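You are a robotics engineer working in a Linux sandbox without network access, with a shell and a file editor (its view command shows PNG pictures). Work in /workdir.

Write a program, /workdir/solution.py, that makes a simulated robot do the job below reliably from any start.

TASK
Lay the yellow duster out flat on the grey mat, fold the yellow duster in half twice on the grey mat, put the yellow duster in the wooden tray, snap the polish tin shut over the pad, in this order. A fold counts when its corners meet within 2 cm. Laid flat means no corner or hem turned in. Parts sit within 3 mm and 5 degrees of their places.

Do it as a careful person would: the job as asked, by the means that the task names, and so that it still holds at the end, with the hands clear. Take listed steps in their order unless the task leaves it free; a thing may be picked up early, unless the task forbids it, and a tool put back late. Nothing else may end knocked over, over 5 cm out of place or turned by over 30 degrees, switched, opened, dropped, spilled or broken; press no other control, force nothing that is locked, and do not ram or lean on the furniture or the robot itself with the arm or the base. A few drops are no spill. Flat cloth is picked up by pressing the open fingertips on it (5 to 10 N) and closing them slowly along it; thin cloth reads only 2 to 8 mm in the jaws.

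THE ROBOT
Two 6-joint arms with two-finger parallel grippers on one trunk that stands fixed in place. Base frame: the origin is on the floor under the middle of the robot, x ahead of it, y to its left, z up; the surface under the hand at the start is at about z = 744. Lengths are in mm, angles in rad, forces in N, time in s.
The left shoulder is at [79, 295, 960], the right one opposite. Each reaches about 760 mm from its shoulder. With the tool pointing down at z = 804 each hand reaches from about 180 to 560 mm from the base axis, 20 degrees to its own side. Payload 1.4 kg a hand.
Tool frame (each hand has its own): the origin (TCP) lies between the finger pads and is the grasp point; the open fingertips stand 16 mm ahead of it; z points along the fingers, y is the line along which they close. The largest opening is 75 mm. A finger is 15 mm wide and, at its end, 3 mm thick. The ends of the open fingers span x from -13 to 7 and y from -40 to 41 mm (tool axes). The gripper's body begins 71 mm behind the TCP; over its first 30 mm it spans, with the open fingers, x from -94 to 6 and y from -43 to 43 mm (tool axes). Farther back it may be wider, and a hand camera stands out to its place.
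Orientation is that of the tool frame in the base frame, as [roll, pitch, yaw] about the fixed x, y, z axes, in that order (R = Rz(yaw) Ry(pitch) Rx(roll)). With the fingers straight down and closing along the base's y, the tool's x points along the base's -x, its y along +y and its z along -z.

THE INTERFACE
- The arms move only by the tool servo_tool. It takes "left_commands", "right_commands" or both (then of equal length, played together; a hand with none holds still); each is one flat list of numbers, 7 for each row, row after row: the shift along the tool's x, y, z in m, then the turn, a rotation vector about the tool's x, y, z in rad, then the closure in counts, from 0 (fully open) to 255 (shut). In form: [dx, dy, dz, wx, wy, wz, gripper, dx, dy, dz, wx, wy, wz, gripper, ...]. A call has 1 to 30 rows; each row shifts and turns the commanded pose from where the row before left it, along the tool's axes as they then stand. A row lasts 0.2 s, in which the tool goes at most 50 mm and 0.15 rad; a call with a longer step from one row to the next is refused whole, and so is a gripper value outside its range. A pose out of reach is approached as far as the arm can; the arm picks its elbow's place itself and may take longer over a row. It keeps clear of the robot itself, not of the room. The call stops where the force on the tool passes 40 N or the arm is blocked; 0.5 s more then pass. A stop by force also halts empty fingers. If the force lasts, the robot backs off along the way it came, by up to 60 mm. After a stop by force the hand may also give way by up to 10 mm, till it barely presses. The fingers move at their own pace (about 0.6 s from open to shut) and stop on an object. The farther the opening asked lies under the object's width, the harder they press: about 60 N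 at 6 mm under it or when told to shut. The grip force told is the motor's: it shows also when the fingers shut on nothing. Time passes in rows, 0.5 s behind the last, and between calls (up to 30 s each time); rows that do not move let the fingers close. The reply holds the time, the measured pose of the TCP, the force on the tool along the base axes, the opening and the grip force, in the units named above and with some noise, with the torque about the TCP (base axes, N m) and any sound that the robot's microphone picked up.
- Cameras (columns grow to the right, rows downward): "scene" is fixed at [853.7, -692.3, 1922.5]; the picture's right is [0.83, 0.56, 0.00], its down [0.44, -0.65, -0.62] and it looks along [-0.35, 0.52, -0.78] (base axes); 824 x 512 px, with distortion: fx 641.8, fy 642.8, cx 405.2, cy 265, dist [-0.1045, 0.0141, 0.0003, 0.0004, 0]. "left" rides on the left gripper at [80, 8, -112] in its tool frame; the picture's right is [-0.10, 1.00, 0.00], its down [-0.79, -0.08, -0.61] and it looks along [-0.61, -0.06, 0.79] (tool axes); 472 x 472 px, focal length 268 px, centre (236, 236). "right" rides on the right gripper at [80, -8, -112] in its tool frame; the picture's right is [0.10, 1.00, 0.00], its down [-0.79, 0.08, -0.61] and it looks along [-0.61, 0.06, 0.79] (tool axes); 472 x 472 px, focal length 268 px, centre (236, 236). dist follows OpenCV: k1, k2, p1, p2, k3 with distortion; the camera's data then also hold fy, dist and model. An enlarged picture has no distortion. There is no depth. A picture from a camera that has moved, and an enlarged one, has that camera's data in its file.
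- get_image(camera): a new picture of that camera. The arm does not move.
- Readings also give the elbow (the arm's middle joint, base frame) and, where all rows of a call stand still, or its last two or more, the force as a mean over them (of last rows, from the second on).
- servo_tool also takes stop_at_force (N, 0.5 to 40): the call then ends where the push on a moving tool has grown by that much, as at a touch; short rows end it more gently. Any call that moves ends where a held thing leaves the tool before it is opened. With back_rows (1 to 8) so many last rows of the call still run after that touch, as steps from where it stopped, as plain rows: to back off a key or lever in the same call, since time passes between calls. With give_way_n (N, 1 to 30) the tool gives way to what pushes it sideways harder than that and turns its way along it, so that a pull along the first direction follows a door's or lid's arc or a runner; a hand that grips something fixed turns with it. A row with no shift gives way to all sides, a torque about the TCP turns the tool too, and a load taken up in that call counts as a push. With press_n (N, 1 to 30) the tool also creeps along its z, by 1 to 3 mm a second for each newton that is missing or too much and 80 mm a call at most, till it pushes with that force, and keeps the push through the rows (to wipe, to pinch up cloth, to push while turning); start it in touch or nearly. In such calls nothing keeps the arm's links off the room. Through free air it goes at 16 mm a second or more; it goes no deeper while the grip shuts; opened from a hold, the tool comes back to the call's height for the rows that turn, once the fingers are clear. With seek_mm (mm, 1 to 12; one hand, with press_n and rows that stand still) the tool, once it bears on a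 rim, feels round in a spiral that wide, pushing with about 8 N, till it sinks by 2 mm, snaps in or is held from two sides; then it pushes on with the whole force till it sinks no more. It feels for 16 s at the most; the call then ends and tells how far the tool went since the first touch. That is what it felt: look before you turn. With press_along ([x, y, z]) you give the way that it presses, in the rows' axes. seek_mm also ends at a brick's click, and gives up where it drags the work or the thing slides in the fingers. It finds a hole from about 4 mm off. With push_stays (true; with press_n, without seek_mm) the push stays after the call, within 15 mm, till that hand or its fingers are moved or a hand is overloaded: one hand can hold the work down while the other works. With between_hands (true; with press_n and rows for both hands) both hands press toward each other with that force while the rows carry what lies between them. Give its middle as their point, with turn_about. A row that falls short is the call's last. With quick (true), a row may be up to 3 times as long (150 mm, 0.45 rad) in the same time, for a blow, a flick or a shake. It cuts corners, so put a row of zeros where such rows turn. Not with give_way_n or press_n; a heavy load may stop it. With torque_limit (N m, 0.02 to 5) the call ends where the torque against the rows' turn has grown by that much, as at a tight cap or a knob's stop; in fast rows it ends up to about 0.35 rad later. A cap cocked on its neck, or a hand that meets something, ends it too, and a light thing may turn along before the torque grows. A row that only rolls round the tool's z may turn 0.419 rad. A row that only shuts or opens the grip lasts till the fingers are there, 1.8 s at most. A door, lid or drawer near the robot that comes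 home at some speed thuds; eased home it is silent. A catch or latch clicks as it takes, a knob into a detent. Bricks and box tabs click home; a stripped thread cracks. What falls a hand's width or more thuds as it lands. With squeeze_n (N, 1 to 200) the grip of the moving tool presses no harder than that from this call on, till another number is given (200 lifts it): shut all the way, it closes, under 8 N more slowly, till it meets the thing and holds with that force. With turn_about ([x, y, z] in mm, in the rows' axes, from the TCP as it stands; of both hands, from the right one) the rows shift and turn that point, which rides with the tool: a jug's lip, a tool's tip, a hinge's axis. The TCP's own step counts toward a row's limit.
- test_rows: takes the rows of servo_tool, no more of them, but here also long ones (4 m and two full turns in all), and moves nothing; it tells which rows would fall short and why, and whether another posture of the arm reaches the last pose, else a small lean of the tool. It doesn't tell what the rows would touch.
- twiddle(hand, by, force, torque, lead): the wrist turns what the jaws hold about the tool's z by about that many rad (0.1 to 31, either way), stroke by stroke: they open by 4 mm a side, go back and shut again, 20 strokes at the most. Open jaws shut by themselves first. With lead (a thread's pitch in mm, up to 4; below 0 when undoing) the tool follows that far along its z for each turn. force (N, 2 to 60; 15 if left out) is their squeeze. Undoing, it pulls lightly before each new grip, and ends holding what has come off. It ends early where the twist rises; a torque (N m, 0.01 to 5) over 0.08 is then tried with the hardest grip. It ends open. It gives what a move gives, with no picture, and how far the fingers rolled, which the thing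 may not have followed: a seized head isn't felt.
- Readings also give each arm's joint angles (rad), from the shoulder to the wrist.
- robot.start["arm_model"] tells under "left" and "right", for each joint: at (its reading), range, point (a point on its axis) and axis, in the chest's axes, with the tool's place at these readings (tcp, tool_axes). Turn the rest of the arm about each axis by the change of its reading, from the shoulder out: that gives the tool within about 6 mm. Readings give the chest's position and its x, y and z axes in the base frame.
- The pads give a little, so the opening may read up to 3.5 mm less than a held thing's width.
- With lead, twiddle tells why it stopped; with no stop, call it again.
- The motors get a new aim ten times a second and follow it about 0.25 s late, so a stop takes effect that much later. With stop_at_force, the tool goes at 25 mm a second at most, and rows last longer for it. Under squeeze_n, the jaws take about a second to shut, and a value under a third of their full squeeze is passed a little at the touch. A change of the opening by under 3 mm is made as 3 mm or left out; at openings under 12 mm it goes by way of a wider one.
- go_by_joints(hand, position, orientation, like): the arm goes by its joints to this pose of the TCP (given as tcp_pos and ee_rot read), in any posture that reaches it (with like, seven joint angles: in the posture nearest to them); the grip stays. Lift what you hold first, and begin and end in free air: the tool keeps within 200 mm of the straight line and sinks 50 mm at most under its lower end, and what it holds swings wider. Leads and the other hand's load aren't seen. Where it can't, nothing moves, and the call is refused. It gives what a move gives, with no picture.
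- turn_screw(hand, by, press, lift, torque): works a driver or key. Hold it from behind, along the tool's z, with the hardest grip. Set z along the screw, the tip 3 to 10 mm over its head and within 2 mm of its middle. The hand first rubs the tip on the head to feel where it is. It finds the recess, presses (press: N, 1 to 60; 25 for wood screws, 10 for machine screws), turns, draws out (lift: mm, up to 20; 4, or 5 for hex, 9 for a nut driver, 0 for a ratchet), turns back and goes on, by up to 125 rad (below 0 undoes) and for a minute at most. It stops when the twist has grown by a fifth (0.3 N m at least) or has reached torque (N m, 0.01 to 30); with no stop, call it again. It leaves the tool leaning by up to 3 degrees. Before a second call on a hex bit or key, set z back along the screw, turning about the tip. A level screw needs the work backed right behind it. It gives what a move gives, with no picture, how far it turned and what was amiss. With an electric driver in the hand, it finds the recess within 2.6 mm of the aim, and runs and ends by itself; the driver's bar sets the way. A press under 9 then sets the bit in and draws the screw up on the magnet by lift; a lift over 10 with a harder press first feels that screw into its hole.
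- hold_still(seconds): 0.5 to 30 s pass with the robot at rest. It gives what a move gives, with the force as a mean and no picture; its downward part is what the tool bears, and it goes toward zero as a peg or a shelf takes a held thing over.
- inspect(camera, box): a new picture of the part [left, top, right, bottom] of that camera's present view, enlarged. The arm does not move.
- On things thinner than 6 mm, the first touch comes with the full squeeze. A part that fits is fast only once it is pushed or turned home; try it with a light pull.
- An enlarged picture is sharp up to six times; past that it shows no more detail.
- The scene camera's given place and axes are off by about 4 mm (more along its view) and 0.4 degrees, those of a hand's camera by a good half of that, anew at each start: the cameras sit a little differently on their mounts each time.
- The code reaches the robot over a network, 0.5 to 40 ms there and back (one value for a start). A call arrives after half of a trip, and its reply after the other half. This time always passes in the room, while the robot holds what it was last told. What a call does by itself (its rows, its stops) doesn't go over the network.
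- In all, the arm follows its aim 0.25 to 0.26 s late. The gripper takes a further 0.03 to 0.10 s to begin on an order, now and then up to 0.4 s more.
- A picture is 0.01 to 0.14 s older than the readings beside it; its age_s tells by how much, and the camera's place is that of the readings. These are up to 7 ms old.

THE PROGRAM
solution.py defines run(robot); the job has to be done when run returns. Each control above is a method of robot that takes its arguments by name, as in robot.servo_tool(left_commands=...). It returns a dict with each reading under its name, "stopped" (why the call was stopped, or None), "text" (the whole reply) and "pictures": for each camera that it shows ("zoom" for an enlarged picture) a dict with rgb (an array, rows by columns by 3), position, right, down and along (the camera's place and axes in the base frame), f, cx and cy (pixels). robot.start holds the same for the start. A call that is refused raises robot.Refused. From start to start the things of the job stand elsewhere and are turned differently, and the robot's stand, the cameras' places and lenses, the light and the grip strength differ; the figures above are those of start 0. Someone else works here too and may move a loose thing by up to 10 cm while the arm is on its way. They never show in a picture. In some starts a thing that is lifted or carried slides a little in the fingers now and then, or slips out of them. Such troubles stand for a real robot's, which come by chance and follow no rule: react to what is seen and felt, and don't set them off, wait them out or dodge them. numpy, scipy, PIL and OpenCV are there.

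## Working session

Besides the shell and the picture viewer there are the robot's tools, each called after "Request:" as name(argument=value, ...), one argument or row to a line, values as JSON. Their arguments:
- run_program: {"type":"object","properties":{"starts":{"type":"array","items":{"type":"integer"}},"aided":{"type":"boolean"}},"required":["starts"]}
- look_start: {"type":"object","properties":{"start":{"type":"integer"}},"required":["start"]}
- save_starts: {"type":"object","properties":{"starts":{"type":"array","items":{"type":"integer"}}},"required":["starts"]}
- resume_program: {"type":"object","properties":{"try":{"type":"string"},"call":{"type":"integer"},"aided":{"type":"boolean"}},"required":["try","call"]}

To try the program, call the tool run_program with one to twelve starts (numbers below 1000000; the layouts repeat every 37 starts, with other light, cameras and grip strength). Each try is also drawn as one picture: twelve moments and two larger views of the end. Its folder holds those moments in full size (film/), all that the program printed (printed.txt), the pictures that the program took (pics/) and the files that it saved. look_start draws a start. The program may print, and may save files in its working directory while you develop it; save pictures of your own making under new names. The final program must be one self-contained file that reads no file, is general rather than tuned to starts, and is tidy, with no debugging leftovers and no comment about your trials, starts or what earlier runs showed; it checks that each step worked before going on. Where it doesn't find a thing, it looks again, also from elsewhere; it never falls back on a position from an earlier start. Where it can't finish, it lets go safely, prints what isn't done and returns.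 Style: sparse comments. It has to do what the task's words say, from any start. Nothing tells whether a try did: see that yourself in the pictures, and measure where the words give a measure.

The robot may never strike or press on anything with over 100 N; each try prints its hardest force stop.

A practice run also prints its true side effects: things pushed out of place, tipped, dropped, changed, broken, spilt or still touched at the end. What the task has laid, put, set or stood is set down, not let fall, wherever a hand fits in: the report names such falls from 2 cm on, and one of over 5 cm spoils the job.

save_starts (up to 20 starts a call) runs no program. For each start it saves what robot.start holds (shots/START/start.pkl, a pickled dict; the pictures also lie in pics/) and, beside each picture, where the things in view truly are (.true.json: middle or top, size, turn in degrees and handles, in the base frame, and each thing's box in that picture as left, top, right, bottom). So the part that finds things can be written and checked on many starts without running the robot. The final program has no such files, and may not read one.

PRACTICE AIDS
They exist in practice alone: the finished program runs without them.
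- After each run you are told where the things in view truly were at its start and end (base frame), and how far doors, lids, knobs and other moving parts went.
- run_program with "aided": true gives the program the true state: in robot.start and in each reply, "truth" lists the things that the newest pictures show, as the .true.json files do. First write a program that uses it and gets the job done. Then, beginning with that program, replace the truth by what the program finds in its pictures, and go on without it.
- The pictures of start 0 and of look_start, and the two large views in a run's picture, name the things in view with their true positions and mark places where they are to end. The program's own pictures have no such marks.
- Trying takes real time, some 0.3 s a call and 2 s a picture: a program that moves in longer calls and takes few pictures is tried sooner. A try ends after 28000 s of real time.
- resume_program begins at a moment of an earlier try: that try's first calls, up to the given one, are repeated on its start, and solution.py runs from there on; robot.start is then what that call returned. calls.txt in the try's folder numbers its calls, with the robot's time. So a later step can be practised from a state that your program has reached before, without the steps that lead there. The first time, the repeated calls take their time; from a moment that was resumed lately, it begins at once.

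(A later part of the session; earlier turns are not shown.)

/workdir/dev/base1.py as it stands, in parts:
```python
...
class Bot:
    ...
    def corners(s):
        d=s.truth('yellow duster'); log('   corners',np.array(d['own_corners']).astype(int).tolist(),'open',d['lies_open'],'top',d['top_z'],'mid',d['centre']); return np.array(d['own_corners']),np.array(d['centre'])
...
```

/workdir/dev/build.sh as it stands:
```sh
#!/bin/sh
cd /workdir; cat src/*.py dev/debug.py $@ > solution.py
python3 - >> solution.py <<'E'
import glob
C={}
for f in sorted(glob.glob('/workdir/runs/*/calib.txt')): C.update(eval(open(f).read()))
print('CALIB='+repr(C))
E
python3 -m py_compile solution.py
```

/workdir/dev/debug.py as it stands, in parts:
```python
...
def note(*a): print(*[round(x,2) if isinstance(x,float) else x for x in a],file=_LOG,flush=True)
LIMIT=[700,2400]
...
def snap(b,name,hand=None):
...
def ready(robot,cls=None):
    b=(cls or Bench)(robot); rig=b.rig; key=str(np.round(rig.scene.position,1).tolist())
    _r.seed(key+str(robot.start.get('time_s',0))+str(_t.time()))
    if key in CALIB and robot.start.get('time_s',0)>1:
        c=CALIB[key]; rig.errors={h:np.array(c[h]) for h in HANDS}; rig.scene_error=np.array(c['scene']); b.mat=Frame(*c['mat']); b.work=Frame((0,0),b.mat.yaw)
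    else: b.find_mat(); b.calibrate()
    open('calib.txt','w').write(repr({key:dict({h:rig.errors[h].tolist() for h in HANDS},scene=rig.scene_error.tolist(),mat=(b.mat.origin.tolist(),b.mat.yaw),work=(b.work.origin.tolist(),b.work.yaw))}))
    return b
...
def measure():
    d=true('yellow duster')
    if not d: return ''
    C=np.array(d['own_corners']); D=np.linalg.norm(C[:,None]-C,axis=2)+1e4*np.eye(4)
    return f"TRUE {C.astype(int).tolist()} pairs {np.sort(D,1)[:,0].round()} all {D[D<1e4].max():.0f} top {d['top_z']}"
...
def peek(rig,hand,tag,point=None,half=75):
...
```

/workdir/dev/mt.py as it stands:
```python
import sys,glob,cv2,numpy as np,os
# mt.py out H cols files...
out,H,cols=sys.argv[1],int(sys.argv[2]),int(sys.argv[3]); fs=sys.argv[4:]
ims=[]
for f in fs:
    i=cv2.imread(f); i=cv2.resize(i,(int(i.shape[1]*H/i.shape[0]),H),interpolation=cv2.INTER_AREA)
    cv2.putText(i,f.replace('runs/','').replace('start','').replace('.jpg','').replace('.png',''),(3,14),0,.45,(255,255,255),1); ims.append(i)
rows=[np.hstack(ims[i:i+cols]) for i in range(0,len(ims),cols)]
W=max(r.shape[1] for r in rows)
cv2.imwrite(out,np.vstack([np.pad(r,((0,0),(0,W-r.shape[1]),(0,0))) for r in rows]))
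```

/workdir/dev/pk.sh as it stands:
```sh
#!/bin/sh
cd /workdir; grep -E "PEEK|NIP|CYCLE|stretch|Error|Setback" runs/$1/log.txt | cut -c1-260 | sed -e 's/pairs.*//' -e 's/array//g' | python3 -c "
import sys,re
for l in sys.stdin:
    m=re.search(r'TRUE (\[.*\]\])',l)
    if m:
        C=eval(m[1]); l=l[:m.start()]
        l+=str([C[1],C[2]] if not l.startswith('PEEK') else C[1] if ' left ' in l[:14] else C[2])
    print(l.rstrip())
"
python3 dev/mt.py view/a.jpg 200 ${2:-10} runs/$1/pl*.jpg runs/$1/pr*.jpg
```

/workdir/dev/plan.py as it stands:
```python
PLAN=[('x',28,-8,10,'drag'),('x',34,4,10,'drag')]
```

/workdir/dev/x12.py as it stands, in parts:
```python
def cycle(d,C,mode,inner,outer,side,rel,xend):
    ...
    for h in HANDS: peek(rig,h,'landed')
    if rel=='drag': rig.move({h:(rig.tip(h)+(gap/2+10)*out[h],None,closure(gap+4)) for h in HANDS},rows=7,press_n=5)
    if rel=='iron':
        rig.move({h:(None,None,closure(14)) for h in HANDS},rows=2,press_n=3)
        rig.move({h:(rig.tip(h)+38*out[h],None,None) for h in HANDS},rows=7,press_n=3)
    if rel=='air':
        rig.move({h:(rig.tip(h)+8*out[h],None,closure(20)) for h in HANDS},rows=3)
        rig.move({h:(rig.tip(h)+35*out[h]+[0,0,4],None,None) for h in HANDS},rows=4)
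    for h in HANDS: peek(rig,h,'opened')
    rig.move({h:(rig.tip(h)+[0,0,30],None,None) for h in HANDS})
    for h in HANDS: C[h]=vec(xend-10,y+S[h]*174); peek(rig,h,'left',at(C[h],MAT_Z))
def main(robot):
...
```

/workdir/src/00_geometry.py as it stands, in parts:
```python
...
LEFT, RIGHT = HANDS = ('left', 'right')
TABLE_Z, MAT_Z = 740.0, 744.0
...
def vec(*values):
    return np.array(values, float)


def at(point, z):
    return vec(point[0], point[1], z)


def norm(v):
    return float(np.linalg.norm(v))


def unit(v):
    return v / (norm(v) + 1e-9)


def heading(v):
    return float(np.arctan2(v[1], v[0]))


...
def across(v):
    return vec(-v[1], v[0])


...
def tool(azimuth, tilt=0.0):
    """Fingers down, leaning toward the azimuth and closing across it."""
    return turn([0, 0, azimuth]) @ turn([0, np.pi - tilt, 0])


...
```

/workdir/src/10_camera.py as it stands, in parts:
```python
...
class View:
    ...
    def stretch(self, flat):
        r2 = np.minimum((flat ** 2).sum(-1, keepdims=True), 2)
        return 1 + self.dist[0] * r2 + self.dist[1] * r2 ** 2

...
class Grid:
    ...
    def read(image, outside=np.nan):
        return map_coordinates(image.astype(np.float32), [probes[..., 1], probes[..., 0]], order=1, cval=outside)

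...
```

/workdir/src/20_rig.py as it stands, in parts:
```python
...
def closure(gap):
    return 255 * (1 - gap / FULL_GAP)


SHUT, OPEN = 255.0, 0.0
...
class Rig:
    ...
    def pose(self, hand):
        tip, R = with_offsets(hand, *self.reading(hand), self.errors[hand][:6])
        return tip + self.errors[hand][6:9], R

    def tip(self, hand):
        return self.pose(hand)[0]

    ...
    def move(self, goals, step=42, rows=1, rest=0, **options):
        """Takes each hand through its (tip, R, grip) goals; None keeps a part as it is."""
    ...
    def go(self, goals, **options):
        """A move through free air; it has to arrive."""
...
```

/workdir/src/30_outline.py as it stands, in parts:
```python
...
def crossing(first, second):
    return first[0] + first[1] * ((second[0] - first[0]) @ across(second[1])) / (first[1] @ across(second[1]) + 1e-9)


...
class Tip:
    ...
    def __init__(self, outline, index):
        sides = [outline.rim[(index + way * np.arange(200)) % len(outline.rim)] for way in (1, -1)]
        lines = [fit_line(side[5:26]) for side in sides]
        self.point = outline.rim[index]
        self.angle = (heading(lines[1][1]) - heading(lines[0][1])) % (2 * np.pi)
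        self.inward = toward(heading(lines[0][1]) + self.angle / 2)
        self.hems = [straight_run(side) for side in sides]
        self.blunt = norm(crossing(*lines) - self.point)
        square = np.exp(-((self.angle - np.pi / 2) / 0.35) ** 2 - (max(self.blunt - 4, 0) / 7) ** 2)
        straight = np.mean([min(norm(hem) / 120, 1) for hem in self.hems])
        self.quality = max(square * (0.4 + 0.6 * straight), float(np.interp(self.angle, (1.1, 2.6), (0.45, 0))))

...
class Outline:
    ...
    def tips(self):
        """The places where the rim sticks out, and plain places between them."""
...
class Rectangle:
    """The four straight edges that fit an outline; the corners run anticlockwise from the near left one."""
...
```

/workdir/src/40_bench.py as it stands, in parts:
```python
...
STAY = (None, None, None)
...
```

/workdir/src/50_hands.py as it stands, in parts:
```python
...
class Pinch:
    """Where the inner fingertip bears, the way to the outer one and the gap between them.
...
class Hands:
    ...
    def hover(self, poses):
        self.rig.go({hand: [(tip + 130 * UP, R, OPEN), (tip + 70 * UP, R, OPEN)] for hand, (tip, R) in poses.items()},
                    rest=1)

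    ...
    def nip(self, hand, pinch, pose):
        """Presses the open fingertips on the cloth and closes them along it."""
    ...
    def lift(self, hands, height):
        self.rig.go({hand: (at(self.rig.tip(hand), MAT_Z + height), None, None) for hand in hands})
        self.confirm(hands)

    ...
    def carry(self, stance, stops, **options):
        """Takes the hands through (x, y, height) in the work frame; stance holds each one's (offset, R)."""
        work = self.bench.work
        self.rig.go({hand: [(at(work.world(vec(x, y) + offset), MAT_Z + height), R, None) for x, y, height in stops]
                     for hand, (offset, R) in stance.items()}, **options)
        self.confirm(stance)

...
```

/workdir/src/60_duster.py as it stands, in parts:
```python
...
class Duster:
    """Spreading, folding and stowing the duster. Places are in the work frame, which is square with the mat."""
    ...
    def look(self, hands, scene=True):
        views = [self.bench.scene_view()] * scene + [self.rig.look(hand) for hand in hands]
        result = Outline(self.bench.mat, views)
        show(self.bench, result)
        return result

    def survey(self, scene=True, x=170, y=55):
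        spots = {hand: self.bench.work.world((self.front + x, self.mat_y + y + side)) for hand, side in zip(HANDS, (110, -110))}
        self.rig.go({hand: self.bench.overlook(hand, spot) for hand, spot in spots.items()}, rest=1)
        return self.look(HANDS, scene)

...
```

Request:
resume_program(
  try="018_start0",
  call=67,
  aided=true,
)

```text
start 0: the program ran to its end; ended at 123 s after 57 calls; force stops 0; side effects: wax cloth is still touched; picture: runs/021_start0/film.png
truly, at the start (base frame, mm): yellow duster middle [376.0, 24.0, 762.0], its own corners [[350.0, 71.0, 746.0], [274.0, -15.0, 731.0], [392.0, 24.0, 775.0], [497.0, 88.0, 741.0]], 29% lying open; grey mat top [545.0, -175.0, 744.0], turned -90.0 degrees; wooden tray top [560.0, 220.0, 746.0], turned -90.0 degrees; polish tin middle [387.0, 241.0, 763.0], turned -81.0 degrees; round pad middle [351.0, 147.0, 748.0], turned 101.0 degrees; polish tin lid middle [346.0, 335.0, 746.0], turned -28.0 degrees; wooden tray middle [560.0, 220.0, 755.0], turned -90.0 degrees
truly, at the end (base frame, mm): yellow duster middle [440.0, -125.0, 754.0], its own corners [[507.0, 39.0, 753.0], [371.0, 60.0, 745.0], [346.0, -284.0, 778.0], [507.0, -285.0, 748.0]], 48% lying open; grey mat top [545.0, -175.0, 744.0], turned -90.0 degrees; wooden tray top [560.0, 220.0, 746.0], turned -90.0 degrees; polish tin middle [387.0, 241.0, 763.0], turned -81.0 degrees; round pad middle [351.0, 147.0, 748.0], turned 101.0 degrees; polish tin lid middle [346.0, 335.0, 746.0], turned -28.0 degrees; wooden tray middle [560.0, 220.0, 755.0], turned -90.0 degrees; left chest side middle [545.0, -555.0, 813.0], turned -90.0 degrees; chest cover board middle [395.0, -615.0, 757.0], turned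 -90.0 degrees; board holder middle [570.0, -615.0, 751.0], turned -90.0 degrees; chest backboard middle [626.0, -615.0, 789.0], turned -90.0 degrees
last):
  File "solution.py", line 1458, in run
    try: main(Spy(robot))
         ~~~~^^^^^^^^^^^^
  File "solution.py", line 1537, in main
    for i,v in enumerate(PLAN): cycle(d,C,*v,xend=385-10*i)
                                ~~~~~^^^^^^^^^^^^^^^^^^^^^^
  File "solution.py", line 1512, in cycle
    hands.lift(HANDS,60)
    ~~~~~~~~~~^^^^^^^^^^
  File "solution.py", line 849, in lift
    self.confirm(hands)
    ~~~~~~~~~~~~^^^^^^^
  File "solution.py", line 853, in confirm
    raise Setback('the duster slipped out of the fingers')
<run_path>.Setback: the duster slipped out of the fingers
```

```bash
cd /workdir; dev/pk.sh 021_start0
```

```text
CYCLE x 28 -8 10 drag {'left': ([377. ,  65.1]), 'right': ([ 381.1, -285.7])} [[372, 66, 746], [370, -285, 745]]
NIP left => 2.2 at [387.   58.1] err [-0.8  0.4  1.7] att [ -0.  -0. -90.]
PEEK 3 left x 28 -8 drag [399.3  59.5 745.8] 2.2 [-4.  -0.2  8.7] [395, 67, 745]
NIP right => 2.1 at [ 391.1 -278.7] err [ 0.4 -0.7 -2.9] att [ 0. -0. 90.]
PEEK 4 right x 28 -8 drag [ 403.6 -280.3  741.1] 2.1 [-2.7 -0.3 10. ] [395, -285, 745]
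stretch 353.95 3.01
PEEK 5 left taut [452.2  40.2 915.5] 2.2 [-1.5 -2.9 -1.1] [444, 46, 913]
PEEK 6 right taut [ 450.3 -313.7  913.5] 2.1 [0.1 3.1 0.3] [441, -315, 914]
PEEK 7 left landed [385.   59.8 746.8] 2.2 [-0.2 -5.5  4.1] [383, 64, 745]
PEEK 8 right landed [ 387.7 -295.2  743.2] 2.1 [0.6 5.1 4.6] [380, -298, 746]
PEEK 9 left opened [365.   74.4 746.7] 39.7 [ 4.8 -1.2  6.3] [380, 65, 745]
PEEK 10 right opened [ 366.3 -309.   742.1] 39.9 [2.8 1.  5.8] [348, -282, 755]
PEEK 11 left left [352.2  81.2 773.5] 40.0 [ 0.5  0.3 -0.7] [378, 64, 745]
PEEK 12 right left [ 355.3 -310.8  767.4] 40.1 [ 0.   0.3 -0.9] [332, -282, 745]
CYCLE x 34 4 10 drag {'left': ([375.4,  65.2]), 'right': ([ 327. , -277.8])} [[378, 64, 745], [332, -282, 745]]
NIP left => 0.0 at [394.4  58.2] err [-0.3  0.7  2.2] att [ -0.  -0. -90.]
PEEK 15 left x 34 4 drag [401.2  60.4 745.7] 0.0 [-3.6 -0.1  8.5] [378, 62, 745]
NIP right => 2.6 at [ 346.  -270.8] err [-0.3 -1.5 -1.7] att [ 0. -0. 90.]
PEEK 16 right x 34 4 drag [ 350.2 -274.3  742.4] 2.6 [-3.1  1.8  8.9] [341, -281, 744]
    raise Setback('the duster slipped out of the fingers')
<run_path>.Setback: the duster slipped out of the fingers
```

View /workdir/view/a.jpg

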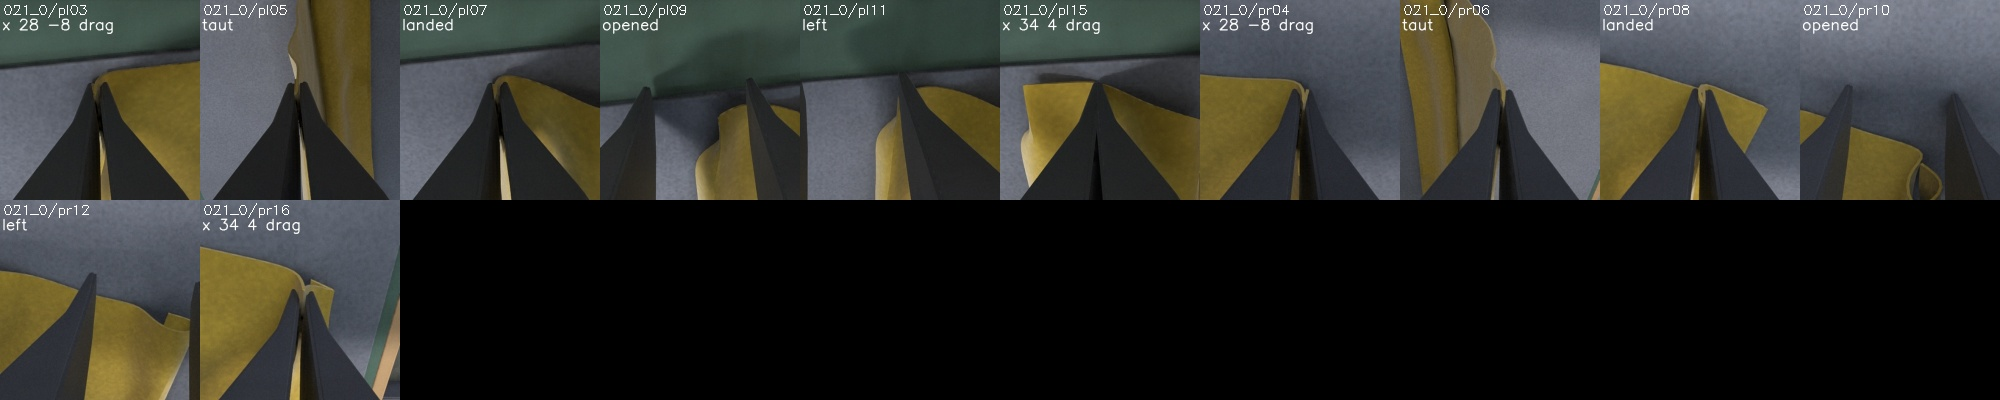

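```bash
cd /workdir; python3 dev/mt.py view/a.jpg 400 5 runs/021_start0/pl{03,07,09,11}.jpg runs/021_start0/v13.jpg runs/021_start0/pr{04,08,10,12}.jpg runs/021_start0/v14.jpg; ls runs/021_start0/pics | tail -22 | grep png | tr '\n' ' '
```

```text
116_zoom.png 119_zoom.png 120_zoom.png 122_zoom.png 123_zoom.png 125_zoom.png 126_left.png 127_zoom.png 128_right.png 135_zoom.png 143_zoom.png 
```

View /workdir/view/a.jpg

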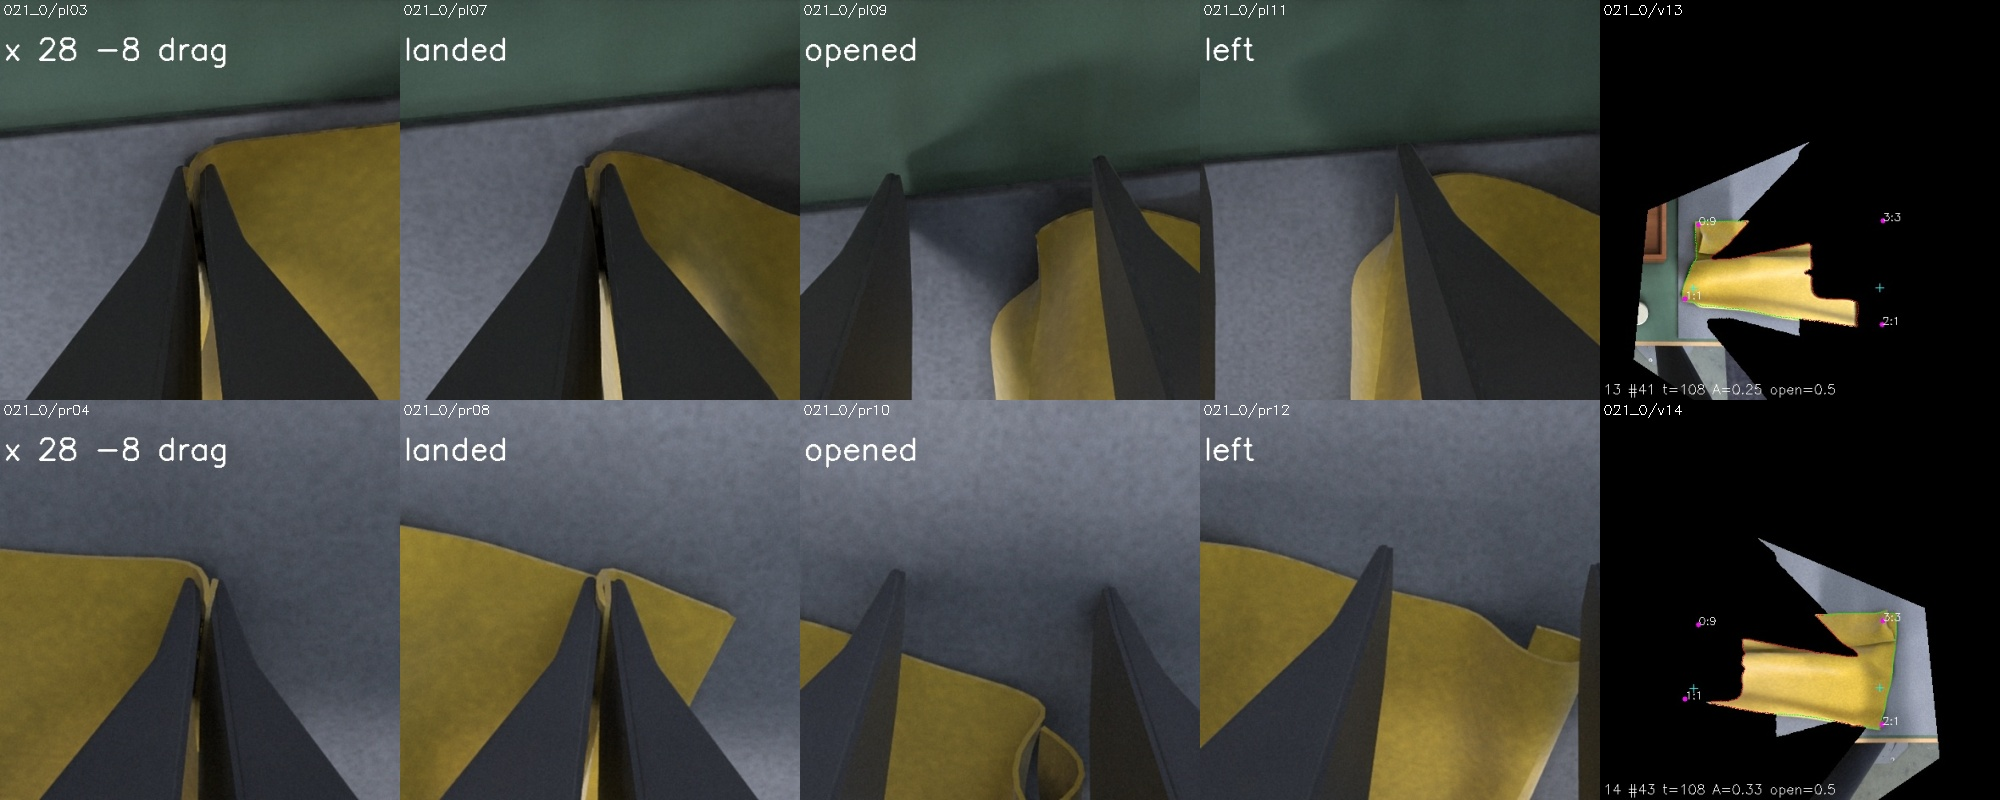

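```bash
cd /workdir; python3 - <<'E'
s=open('dev/x12.py').read()
a=s.index("    hands.lift(HANDS,60)"); b=s.index("    for h in HANDS: peek(rig,h,'opened')")
s=s[:a]+'''    hands.lift(HANDS,35)
    span=hands.stretch(400,10); y=(rig.tip(LEFT)[1]+rig.tip(RIGHT)[1])/2; xend=(rig.tip(LEFT)[0]+rig.tip(RIGHT)[0])/2-10
    st={h:(vec(0,S[h]*(span-4)/2),P[h][1]) for h in HANDS}
    hands.carry(st,[(xend,y,20 if rel=='drop' else 7)],step=20)
    out={h:at(P[h][0].out,0) for h in HANDS}; gap=inner-outer
    if rel in('drag','in'): rig.move({h:STAY for h in HANDS},rows=4,press_n=5)
    for h in HANDS: peek(rig,h,'landed')
    if rel=='drag': rig.move({h:(rig.tip(h)+(gap/2+6)*out[h],None,closure(gap+4)) for h in HANDS},rows=7,press_n=5)
    if rel=='in': rig.move({h:(rig.tip(h)-12*out[h],None,closure(24)) for h in HANDS},rows=5,press_n=5)
    if rel=='drop': rig.move({h:(None,None,closure(40)) for h in HANDS},rest=1)
    if rel=='slide':
        rig.move({h:(None,None,closure(5.5)) for h in HANDS})
        rig.move({h:(rig.tip(h)+35*out[h],None,None) for h in HANDS},rows=5)
'''+s[b:]
s=s.replace("rig.move({h:(rig.tip(h)+[0,0,30],None,None) for h in HANDS})","rig.move({h:[(rig.tip(h)+[0,0,20],None,None),(rig.tip(h)+[25,0,25],None,OPEN)] for h in HANDS})")
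s=s.replace("C[h]=vec(xend-10,y+S[h]*174); peek(rig,h,'left',at(C[h],MAT_Z))","C[h]=vec(xend-10,y+S[h]*170); peek(rig,h,'left',at(C[h],MAT_Z),55)")
open('dev/x12.py','w').write(s)
E
echo "PLAN=[('hem',15,-10,9,'slide'),('hem',32,-8,9,'slide'),('hem',32,-8,9,'drop')]" > dev/plan.py; dev/build.sh dev/x12.py dev/plan.py
```

```text
(no output)
```

Request:
resume_program(
  try="018_start0",
  call=67,
  aided=true,
)

```text
start 0: the program ran to its end; ended at 92 s after 19 calls; force stops 0; side effects: none; picture: runs/022_start0/film.png
truly, at the start (base frame, mm): yellow duster middle [376.0, 24.0, 762.0], its own corners [[350.0, 71.0, 746.0], [274.0, -15.0, 731.0], [392.0, 24.0, 775.0], [497.0, 88.0, 741.0]], 29% lying open; grey mat top [545.0, -175.0, 744.0], turned -90.0 degrees; wooden tray top [560.0, 220.0, 746.0], turned -90.0 degrees; polish tin middle [387.0, 241.0, 763.0], turned -81.0 degrees; round pad middle [351.0, 147.0, 748.0], turned 101.0 degrees; polish tin lid middle [346.0, 335.0, 746.0], turned -28.0 degrees; wooden tray middle [560.0, 220.0, 755.0], turned -90.0 degrees
truly, at the end (base frame, mm): yellow duster middle [514.0, -107.0, 746.0], its own corners [[591.0, 66.0, 754.0], [370.0, 68.0, 745.0], [370.0, -284.0, 745.0], [591.0, -261.0, 748.0]], 68% lying open; grey mat top [545.0, -175.0, 744.0], turned -90.0 degrees; wooden tray top [560.0, 220.0, 746.0], turned -90.0 degrees; polish tin middle [387.0, 241.0, 763.0], turned -81.0 degrees; round pad middle [351.0, 147.0, 748.0], turned 101.0 degrees; polish tin lid middle [346.0, 335.0, 746.0], turned -28.0 degrees; wooden tray middle [560.0, 220.0, 755.0], turned -90.0 degrees; left chest side middle [545.0, -555.0, 813.0], turned -90.0 degrees; chest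 cover board middle [395.0, -615.0, 757.0], turned -90.0 degrees; board holder middle [570.0, -615.0, 751.0], turned -90.0 degrees
last):
  File "solution.py", line 1458, in run
    try: main(Spy(robot))
         ~~~~^^^^^^^^^^^^
  File "solution.py", line 1532, in main
    for i,v in enumerate(PLAN): cycle(d,C,*v,xend=385-10*i)
                                ~~~~~^^^^^^^^^^^^^^^^^^^^^^
  File "solution.py", line 1512, in cycle
    hands.lift(HANDS,35)
    ~~~~~~~~~~^^^^^^^^^^
  File "solution.py", line 849, in lift
    self.confirm(hands)
    ~~~~~~~~~~~~^^^^^^^
  File "solution.py", line 853, in confirm
    raise Setback('the duster slipped out of the fingers')
<run_path>.Setback: the duster slipped out of the fingers
```

```bash
cd /workdir; dev/pk.sh 022_start0 12;  python3 dev/mt.py view/a.jpg 250 8 $(ls runs/022_start0/p[lr]*.jpg | sort -t l -k1 | python3 -c "
import sys,re
F=[l.strip() for l in sys.stdin]; F.sort(key=lambda f:int(f[-6:-4]))
L=[f for f in F if '/pl' in f]; R=[f for f in F if '/pr' in f]
print(*[x for i in range(0,len(L),4) for x in L[i:i+4]+R[i:i+4]])")
```

```text
CYCLE hem 15 -10 9 slide {'left': ([376.9,  61. ]), 'right': ([ 382.6, -284.9])} [[372, 66, 746], [370, -285, 745]]
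NIP left => 0.0 at [382.9  58.5] err [-1.3  0.2  2.1] att [ 0.  -2.9  0. ]
PEEK 3 left hem 15 -10 slide [381.4  51.8 746.2] 0.0 [ 2.9  2.5 10.5] [372, 59, 744]
NIP right => 0.0 at [ 388.6 -282.4] err [-0.1 -0.3 -1.7] att [ 0.  -2.9  0. ]
PEEK 4 right hem 15 -10 slide [ 388.3 -277.   742.3] 0.0 [ 0.6 -1.9  8.5] [371, -281, 744]
    raise Setback('the duster slipped out of the fingers')
<run_path>.Setback: the duster slipped out of the fingers
```

View /workdir/view/a.jpg

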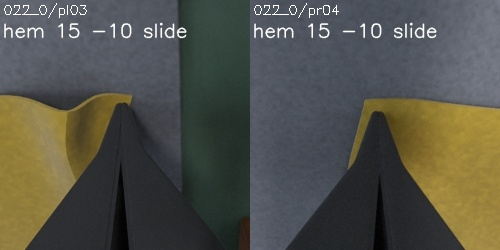

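```bash
cd /workdir; cat > dev/pk2.sh <<'E'
#!/bin/sh
cd /workdir; dev/pk.sh $1 12;  python3 dev/mt.py view/a.jpg 250 8 $(ls runs/$1/p[lr]*.jpg | python3 -c "
import sys,re
F=[l.strip() for l in sys.stdin]; F.sort(key=lambda f:int(f[-6:-4]))
L=[f for f in F if '/pl' in f]; R=[f for f in F if '/pr' in f]
print(*[x for i in range(0,len(L),4) for x in L[i:i+4]+R[i:i+4]])")
E
chmod +x dev/pk2.sh; echo "PLAN=[('hem',32,-8,9,'slide'),('hem',32,-8,9,'drop'),('hem',42,6,9,'drag'),('hem',32,-8,9,'in')]" > dev/plan.py; dev/build.sh dev/x12.py dev/plan.py
```

```text
(no output)
```

Request:
resume_program(
  try="018_start0",
  call=67,
  aided=true,
)

```text
start 0: the program ran to its end; ended at 186 s after 144 calls; force stops 0; side effects: none; picture: runs/023_start0/film.png
truly, at the start (base frame, mm): yellow duster middle [376.0, 24.0, 762.0], its own corners [[350.0, 71.0, 746.0], [274.0, -15.0, 731.0], [392.0, 24.0, 775.0], [497.0, 88.0, 741.0]], 29% lying open; grey mat top [545.0, -175.0, 744.0], turned -90.0 degrees; wooden tray top [560.0, 220.0, 746.0], turned -90.0 degrees; polish tin middle [387.0, 241.0, 763.0], turned -81.0 degrees; round pad middle [351.0, 147.0, 748.0], turned 101.0 degrees; polish tin lid middle [346.0, 335.0, 746.0], turned -28.0 degrees; wooden tray middle [560.0, 220.0, 755.0], turned -90.0 degrees
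truly, at the end (base frame, mm): yellow duster middle [446.0, -157.0, 747.0], its own corners [[523.0, 16.0, 754.0], [305.0, 0.0, 745.0], [302.0, -331.0, 752.0], [527.0, -309.0, 748.0]], 66% lying open; grey mat top [545.0, -175.0, 744.0], turned -90.0 degrees; wooden tray top [560.0, 220.0, 746.0], turned -90.0 degrees; polish tin middle [387.0, 241.0, 763.0], turned -81.0 degrees; round pad middle [351.0, 147.0, 748.0], turned 101.0 degrees; polish tin lid middle [346.0, 335.0, 746.0], turned -28.0 degrees; chest cover board middle [395.0, -615.0, 757.0], turned -90.0 degrees; left chest side middle [545.0, -555.0, 813.0], turned -90.0 degrees; wooden tray middle [560.0, 220.0, 755.0], turned -90.0 degrees; board holder middle [570.0, -615.0, 751.0], turned -90.0 degrees; chest backboard middle [626.0, -615.0, 789.0], turned -90.0 degrees
```

```bash
cd /workdir; dev/pk2.sh 023_start0
```

```text
CYCLE hem 32 -8 9 slide {'left': ([377.4,  61.4]), 'right': ([ 382.5, -284.8])} [[372, 66, 746], [370, -285, 745]]
NIP left => 2.8 at [383.4  49.4] err [-0.8 -0.1  1.8] att [ 0.  -2.9  0. ]
PEEK 3 left hem 32 -8 slide [381.2  36.1 746. ] 2.8 [0.5 4.5 9.1] [371, 41, 747]
NIP right => 2.1 at [ 388.5 -272.8] err [-0.3 -0.3 -2.2] att [ 0.  -2.9  0. ]
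PEEK 4 right hem 32 -8 slide [ 387.4 -257.1  742.2] 2.1 [-0.5 -2.8  9.7] [370, -257, 745]
stretch 310.12 3.35
PEEK 5 left landed [377.2  18.6 751.5] 2.6 [-0.8  0.8 -0.1] [365, 19, 751]
PEEK 6 right landed [ 377.1 -288.5  752.6] 2.1 [-0.5  1.9  0.5] [359, -285, 755]
PEEK 7 left opened [374.9  56.9 750. ] 5.2 [ 1.3 -1.  -0.2] [362, 58, 747]
PEEK 8 right opened [ 375.7 -327.5  751.3] 4.8 [-0.9  0.3 -0.4] [336, -272, 745]
PEEK 9 left left [399.4  58.1 777.2] 74.4 [-1.3  0.5 -0.5] [365, 74, 746]
PEEK 10 right left [ 403.3 -330.6  777.1] 74.8 [-0.7 -0.1  0.1] [335, -270, 745]
CYCLE hem 32 -8 9 drop {'left': ([369.9,  63.9]), 'right': ([ 349. , -269.4])} [[365, 74, 746], [335, -270, 745]]
NIP left => 3.9 at [375.9  51.9] err [-0.6 -0.   2.3] att [ 0.  -2.9  0. ]
PEEK 13 left hem 32 -8 drop [373.4  41.5 746.7] 3.9 [0.2 4.2 8.3] [363, 46, 745]
NIP right => 2.1 at [ 355.  -257.4] err [-1.6  0.2 -1.8] att [ 0.  -2.9  0. ]
PEEK 14 right hem 32 -8 drop [ 353.2 -241.2  742.6] 2.1 [ 0.  -2.6 11.4] [333, -241, 745]
stretch 309.96 3.11
PEEK 15 left landed [353.7  22.5 764.3] 3.2 [ 1.4 -2.5 -0.3] [341, 23, 760]
PEEK 16 right landed [ 352.2 -284.6  765.3] 2.1 [1.7 1.  0.2] [332, -281, 767]
PEEK 17 left opened [353.1  26.5 764.9] 40.1 [ 0.  -0.4 -0.4] [338, 40, 745]
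PEEK 18 right opened [ 351.8 -288.5  764.7] 40.1 [-0.6 -0.4  1.7] [323, -296, 745]
PEEK 19 left left [378.1  27.6 790.5] 75.0 [-1.2  1.7  1.1] [338, 40, 745]
PEEK 20 right left [ 377.8 -288.6  790.1] 75.0 [-2.4  0.   0.4] [323, -296, 745]
CYCLE hem 42 6 9 drag {'left': ([345.8,  29.8]), 'right': ([ 336.3, -292.4])} [[338, 40, 745], [323, -296, 745]]
NIP left => 2.1 at [351.8   5.8] err [-0.8 -0.6  3.2] att [ 0.  -2.9  0. ]
PEEK 23 left hem 42 6 drag [349.2  -5.  747.1] 2.1 [-0.1  4.1  7.9] [336, 28, 745]
NIP right => 2.6 at [ 342.3 -268.4] err [-1.7 -0.1 -1. ] att [ 0.  -2.9  0. ]
PEEK 24 right hem 42 6 drag [ 339.8 -255.7  743.1] 2.6 [-0.3 -3.1  9.7] [318, -268, 745]
stretch 262.69 3.13
PEEK 25 left landed [336.2 -22.2 747.7] 2.1 [-0.7  1.   6.9] [327, 6, 745]
PEEK 26 right landed [ 335.8 -281.9  747. ] 2.6 [0.  1.1 0.8] [314, -291, 745]
PEEK 27 left opened [335.3  -8.4 748.4] 39.8 [ 0.1 -4.8  6.6] [324, 37, 745]
PEEK 28 right opened [ 335.8 -304.   743.4] 40.0 [0.6 2.6 5.7] [319, -325, 744]
PEEK 29 left left [360.7   3.3 772.1] 75.0 [ 0.  -1.1 -0.1] [324, 37, 745]
PEEK 30 right left [ 361.1 -307.1  767.8] 74.8 [-2.2  0.1  0.2] [317, -318, 745]
CYCLE hem 32 -8 9 in {'left': ([328.1,  28.2]), 'right': ([ 327.8, -317.7])} [[324, 37, 745], [317, -318, 745]]
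NIP left => 4.8 at [334.1  16.2] err [-1.5 -0.2  2.7] att [ 0.  -2.9  0. ]
PEEK 33 left hem 32 -8 in [331.6   5.6 747.6] 4.8 [ 0.9  4.1 10.1] [323, 11, 747]
NIP right => 2.8 at [ 333.8 -305.7] err [-1.5  0.1 -1.8] att [ 0.  -2.9  0. ]
PEEK 34 right hem 32 -8 in [ 332.5 -288.8  742.9] 2.8 [-0.2 -1.6 10.7] [312, -288, 751]
stretch 308.55 3.45
PEEK 35 left landed [323.3 -12.5 749.5] 2.3 [-0.1 -2.1  5.3] [314, -11, 748]
PEEK 36 right landed [ 322.5 -317.7  745.3] 2.6 [-0.8  1.8  1. ] [302, -314, 753]
PEEK 37 left opened [321.  -12.6 748.5] 24.3 [0.7 3.5 4.8] [309, -2, 745]
PEEK 38 right opened [ 322.3 -316.8  743.9] 23.9 [ 1.9 -2.4  9.9] [302, -326, 754]
PEEK 39 left left [346.2 -18.3 769.9] 75.0 [-1.   0.7 -0.3] [305, 0, 745]
PEEK 40 right left [ 349.1 -313.1  766.7] 75.0 [-1.5 -0.4  0.9] [302, -331, 752]
```

View /workdir/view/a.jpg

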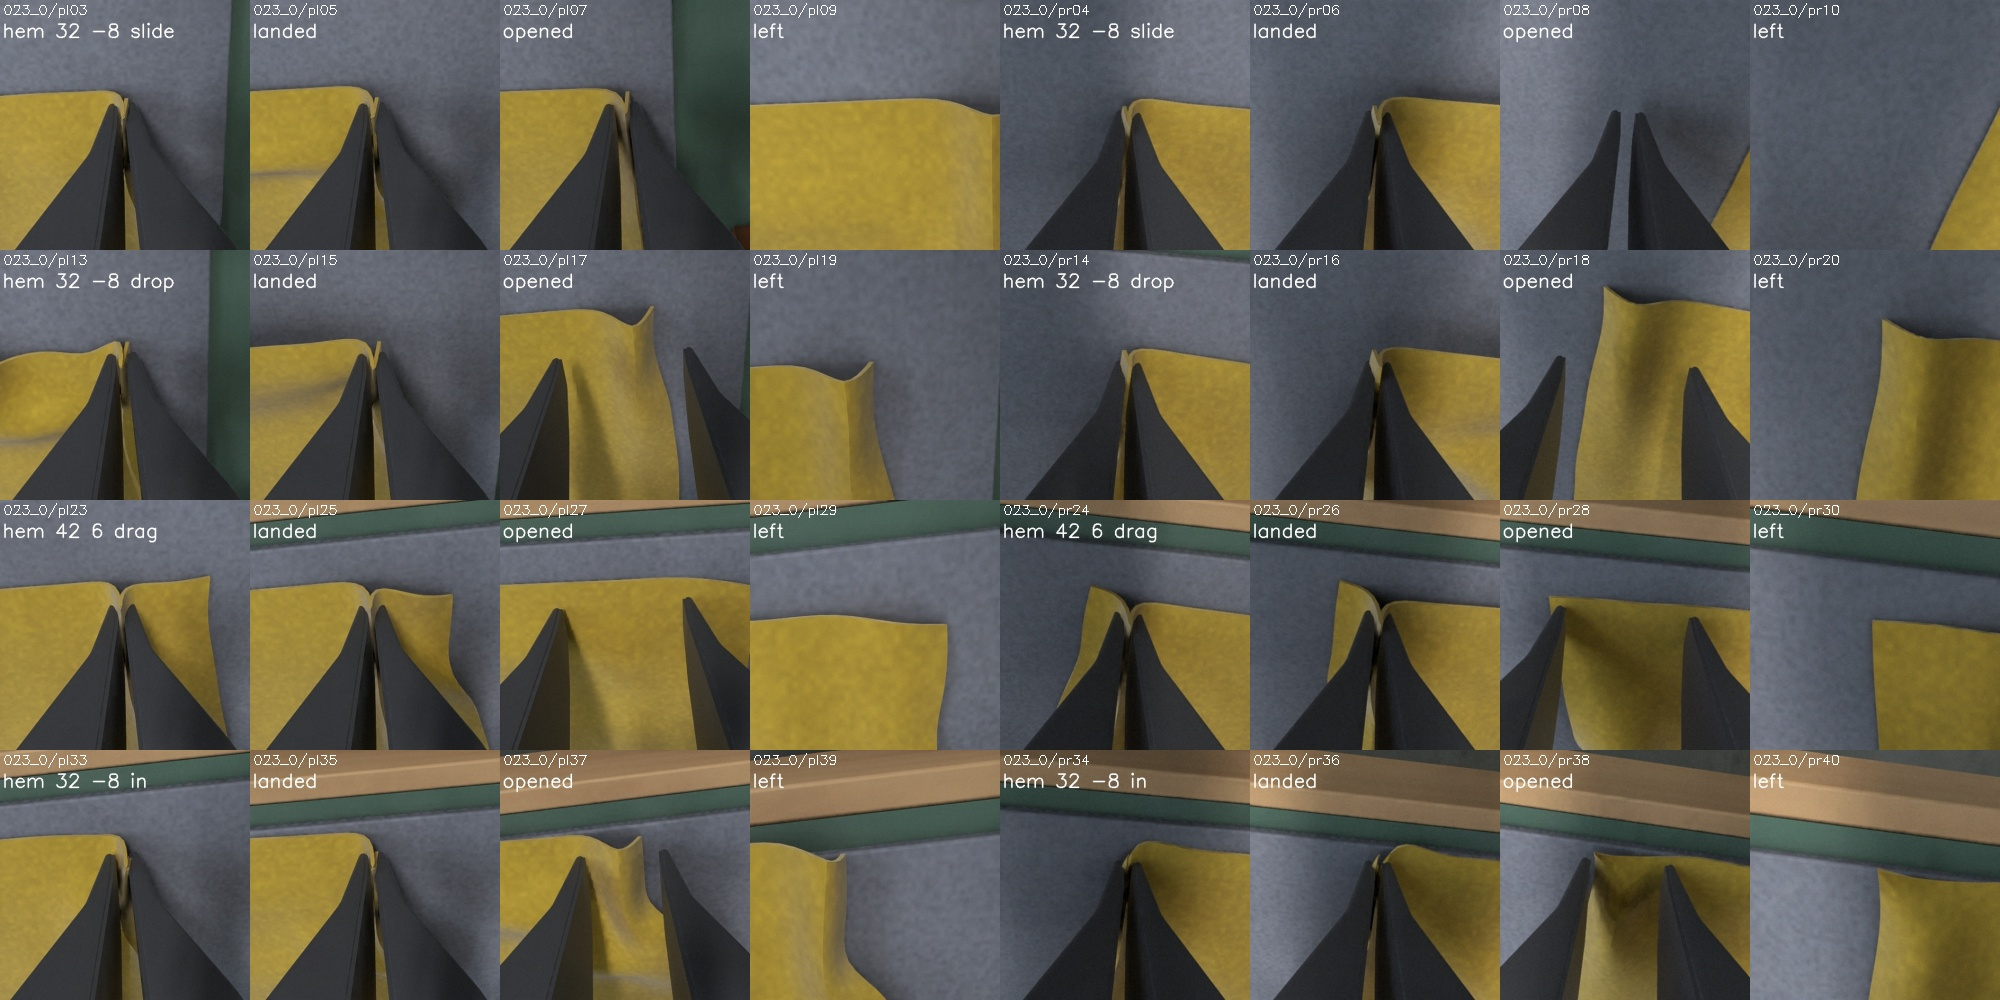

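```bash
cd /workdir; python3 - <<'E'
p='src/30_outline.py'; s=open(p).read()
s=s.replace("""        square = np.exp(""","""        if self.blunt < 9 and abs(self.angle - np.pi / 2) < 0.45:
            self.point = crossing(*lines)
        square = np.exp(""")
open(p,'w').write(s)
E
cat > dev/x13.py <<'E'
S={LEFT:1,RIGHT:-1}
def corner(d,h,guess):
    o=d.look([h],False); t=min(o.tips(),key=lambda t:norm(t.point-guess)); note('corner',h,t.point,float(t.blunt),float(t.angle*57.3)); return t.point
def take(d,C,mode,inner,outer,side):
    rig,hands=d.rig,d.hands
    def make(h):
        along=unit(C[RIGHT]-C[LEFT])*S[h]; back=across(unit(C[RIGHT]-C[LEFT])); yaw=heading(back)
        if mode=='hem': return Pinch(C[h]+side*back+inner*along,-along,inner-outer),tool(yaw,0.05)
        if mode=='x': return Pinch(C[h]+side*along+inner*back,-back,inner-outer),tool(yaw-S[h]*np.pi/2,0)
    hands.hover({h:(at(make(h)[0].centre,MAT_Z),make(h)[1]) for h in HANDS})
    for h in HANDS: C[h]=corner(d,h,C[h])
    P={h:make(h) for h in HANDS}
    for h in HANDS:
        p,R=P[h]; hands.nip(h,p,(at(p.centre,MAT_Z)+at(R[:,0],0)*3,R)); peek(rig,h,f'{mode} {inner} {outer}')
    return P
def drag(d,P,gap):
    rig=d.rig; out={h:at(rig.pose(h)[1][:,1],0)*d.hands.outer[h] for h in HANDS}
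    rig.move({h:STAY for h in HANDS},rows=4,press_n=5)
    for h in HANDS: peek(rig,h,'landed')
    rig.move({h:(rig.tip(h)+(gap/2+4)*out[h],None,closure(gap+4)) for h in HANDS},rows=7,press_n=5)
    for h in HANDS: peek(rig,h,'opened')
    rig.move({h:[(rig.tip(h)+[0,0,20],None,None),(rig.tip(h)+[25,0,25],None,OPEN)] for h in HANDS})
    for h in HANDS: peek(rig,h,'left',at(rig.tip(h)+[-35,S[h]*20,0],MAT_Z),55)
def hang(d,P,y,x=500):
    rig,hands=d.rig,d.hands
    hands.lift(HANDS,60); span=norm(rig.tip(LEFT)-rig.tip(RIGHT))
    hands.carry({h:(vec(0,S[h]*span/2),tool(0)) for h in HANDS},[(x,y,380)])
    span=hands.stretch(400,10)-3; snap(d,'taut')
    return {h:(vec(0,S[h]*span/2),tool(0)) for h in HANDS}
def flat(d,C):
    rig,hands=d.rig,d.hands; y=d.mat_y+45; front=d.near+25
    P=take(d,C,'hem',42,8,9); st=hang(d,P,y)
    hands.carry(st,[(500,y,405)],rest=2)
    hands.carry(st,[(x,y,h) for x,h in ((590,410),(675,410),(715,395),(680,320),(590,220),(500,150))],quick=True)
    hands.carry(st,[(x,y,h) for x,h in ((front+50,40),(front+22,12),(front+10,6))],step=40)
    drag(d,P,34)
def foldA(d,o):
    rig,hands=d.rig,d.hands; y=d.mat_y+45; sq=Rectangle(o,d.bench.work); x0=d.near+45
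    P=take(d,{LEFT:sq.corners[0],RIGHT:sq.corners[1]},'hem',42,8,9); st=hang(d,P,y,400)
    hands.carry(st,[(x,y,h) for x,h in ((x0-75,380),(x0-50,335),(x0+50,270),(x0+200,190),(x0+120,125),(x0+70,75))],step=36,rest=1)
    snap(d,'z')
    T={h:corner(d,h,vec(x0,y+S[h]*174)) for h in HANDS}
    mid=(T[LEFT]+T[RIGHT])/2; along=unit(T[LEFT]-T[RIGHT]); back=-across(along); R=tool(heading(back),0.05)
    rig.go({h:[(at(mid+along*st[h][0][1]+back*(6+dx),MAT_Z+z),R,None) for dx,z in ((30,32),(8,14),(0,9))] for h in HANDS},step=30)
    drag(d,P,34)
def check(d,tag,**k):
    o=d.survey(False,**k); sq=Rectangle(o,d.bench.work); note(tag,sq.lengths,float(sq.dent),measure()); return o
E
cat > dev/plan.py <<'E'
def main(robot):
    LIMIT[:]=[900,2400]
    b=ready(robot); d=Duster(b)
    flat(d,{LEFT:vec(382,58),RIGHT:vec(380,-284)})
    o=check(d,'SURVEY')
    foldA(d,o)
    o=check(d,'STRIP',x=110)
E
sed -i 's/PEEK|NIP|CYCLE/SURVEY|STRIP|PACK|^corner|PEEK|NIP|CYCLE/' dev/pk.sh; sed -i "s/l+=str(\[C\[1\],C\[2\]\] if not/l+=str(C if not/" dev/pk.sh; dev/build.sh dev/x13.py dev/plan.py
```

```text
(no output)
```

Request:
resume_program(
  try="018_start0",
  call=67,
  aided=true,
)

```text
start 0: the program ran to its end; ended at 139 s after 72 calls; force stops 0; side effects: wax cloth is still touched; picture: runs/024_start0/film.png
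truly, at the start (base frame, mm): yellow duster middle [376.0, 24.0, 762.0], its own corners [[350.0, 71.0, 746.0], [274.0, -15.0, 731.0], [392.0, 24.0, 775.0], [497.0, 88.0, 741.0]], 29% lying open; grey mat top [545.0, -175.0, 744.0], turned -90.0 degrees; wooden tray top [560.0, 220.0, 746.0], turned -90.0 degrees; polish tin middle [387.0, 241.0, 763.0], turned -81.0 degrees; round pad middle [351.0, 147.0, 748.0], turned 101.0 degrees; polish tin lid middle [346.0, 335.0, 746.0], turned -28.0 degrees; wooden tray middle [560.0, 220.0, 755.0], turned -90.0 degrees
truly, at the end (base frame, mm): yellow duster middle [557.0, 72.0, 759.0], its own corners [[636.0, 179.0, 747.0], [361.0, 76.0, 766.0], [636.0, 88.0, 745.0], [774.0, 56.0, 745.0]], 52% lying open; grey mat top [545.0, -175.0, 744.0], turned -90.0 degrees; wooden tray top [560.0, 220.0, 746.0], turned -90.0 degrees; polish tin middle [387.0, 241.0, 763.0], turned -81.0 degrees; round pad middle [351.0, 147.0, 748.0], turned 101.0 degrees; polish tin lid middle [346.0, 335.0, 746.0], turned -28.0 degrees; wooden tray middle [560.0, 220.0, 755.0], turned -90.0 degrees
^
  File "solution.py", line 1538, in foldA
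    P=take(d,{LEFT:sq.corners[0],RIGHT:sq.corners[1]},'hem',42,8,9); st=hang(d,P,y,400)
                                                                        ~~~~^^^^^^^^^^^
  File "solution.py", line 1525, in hang
    hands.lift(HANDS,60); span=norm(rig.tip(LEFT)-rig.tip(RIGHT))
    ~~~~~~~~~~^^^^^^^^^^
  File "solution.py", line 851, in lift
    self.confirm(hands)
    ~~~~~~~~~~~~^^^^^^^
  File "solution.py", line 855, in confirm
    raise Setback('the duster slipped out of the fingers')
<run_path>.Setback: the duster slipped out of the fingers
```

```bash
cd /workdir; dev/pk2.sh 024_start0; cp view/a.jpg view/b.jpg; python3 dev/mt.py view/c.jpg 330 6 runs/024_start0/v*.jpg; python3 -c "
import cv2,numpy as np
a,b=cv2.imread('view/b.jpg'),cv2.imread('view/c.jpg'); W=max(a.shape[1],b.shape[1])
cv2.imwrite('view/a.jpg',np.vstack([np.pad(i,((0,0),(0,W-i.shape[1]),(0,0))) for i in (a,b)]))"
```

```text
corner left [376.  64.] 3.67 93.59
corner right [ 380.3 -286. ] 2.57 90.46
NIP left => 2.5 at [382.3  39.1] err [-1.1 -1.2  2.3] att [ 0.  -2.9  0.7]
PEEK 3 left hem 42 8 [380.4  28.  746.6] 2.5 [0.1 3.6 6.6] [370, 44, 745]
NIP right => 0.8 at [ 386.  -260.9] err [-0.1  0.2 -1.7] att [ 0.  -2.9  0.7]
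PEEK 4 right hem 42 8 [ 385.3 -251.   742.5] 0.8 [-1.1 -2.9  8. ] [366, -279, 745]
stretch 406.68 0.45
PEEK 6 left landed [347.2  66.9 748. ] 2.5 [2.2 0.2 4.3] [339, 84, 745]
PEEK 7 right landed [ 344.3 -334.8  744.3] 0.8 [0.8 0.2 0.5] [647, 89, 744]
PEEK 8 left opened [346.2  81.3 747.2] 38.3 [ 0.5 -2.6  3.7] [339, 86, 742]
PEEK 9 right opened [ 344.5 -334.   743.5] 36.9 [1.  7.1 7.7] [645, 89, 744]
PEEK 10 left left [368.5  86.1 770.4] 75.0 [-1.8  1.6  0.8] [336, 88, 741]
PEEK 11 right left [ 371.6 -350.8  765.9] 74.6 [-1.5 -0.6 -0.3] [645, 89, 744]
SURVEY [282.9 298.  211.2 436. ] 107.86 [[642, 181, 747], [336, 88, 741], [645, 89, 744], [771, 61, 745]]
corner left [337.3  76.1] 9.27 51.3
corner right [496.7  18.1] 8.37 71.27
NIP left => 2.8 at [362.8  73.2] err [-0.9 -0.2  3. ] att [ 2.7 -1.  70. ]
PEEK 15 left hem 42 8 [370.2  70.3 746.6] 2.8 [-2.9  2.4  9.7] [350, 81, 747]
NIP right => 0.0 at [475.3  32.3] err [  2.4 -33.7   8.9] att [ 2.7 -1.  70. ]
PEEK 16 right hem 42 8 [477.6  -1.3 752.9] 0.0 [ 0.2 -1.  -0.3] [636, 88, 745]
    raise Setback('the duster slipped out of the fingers')
<run_path>.Setback: the duster slipped out of the fingers
```

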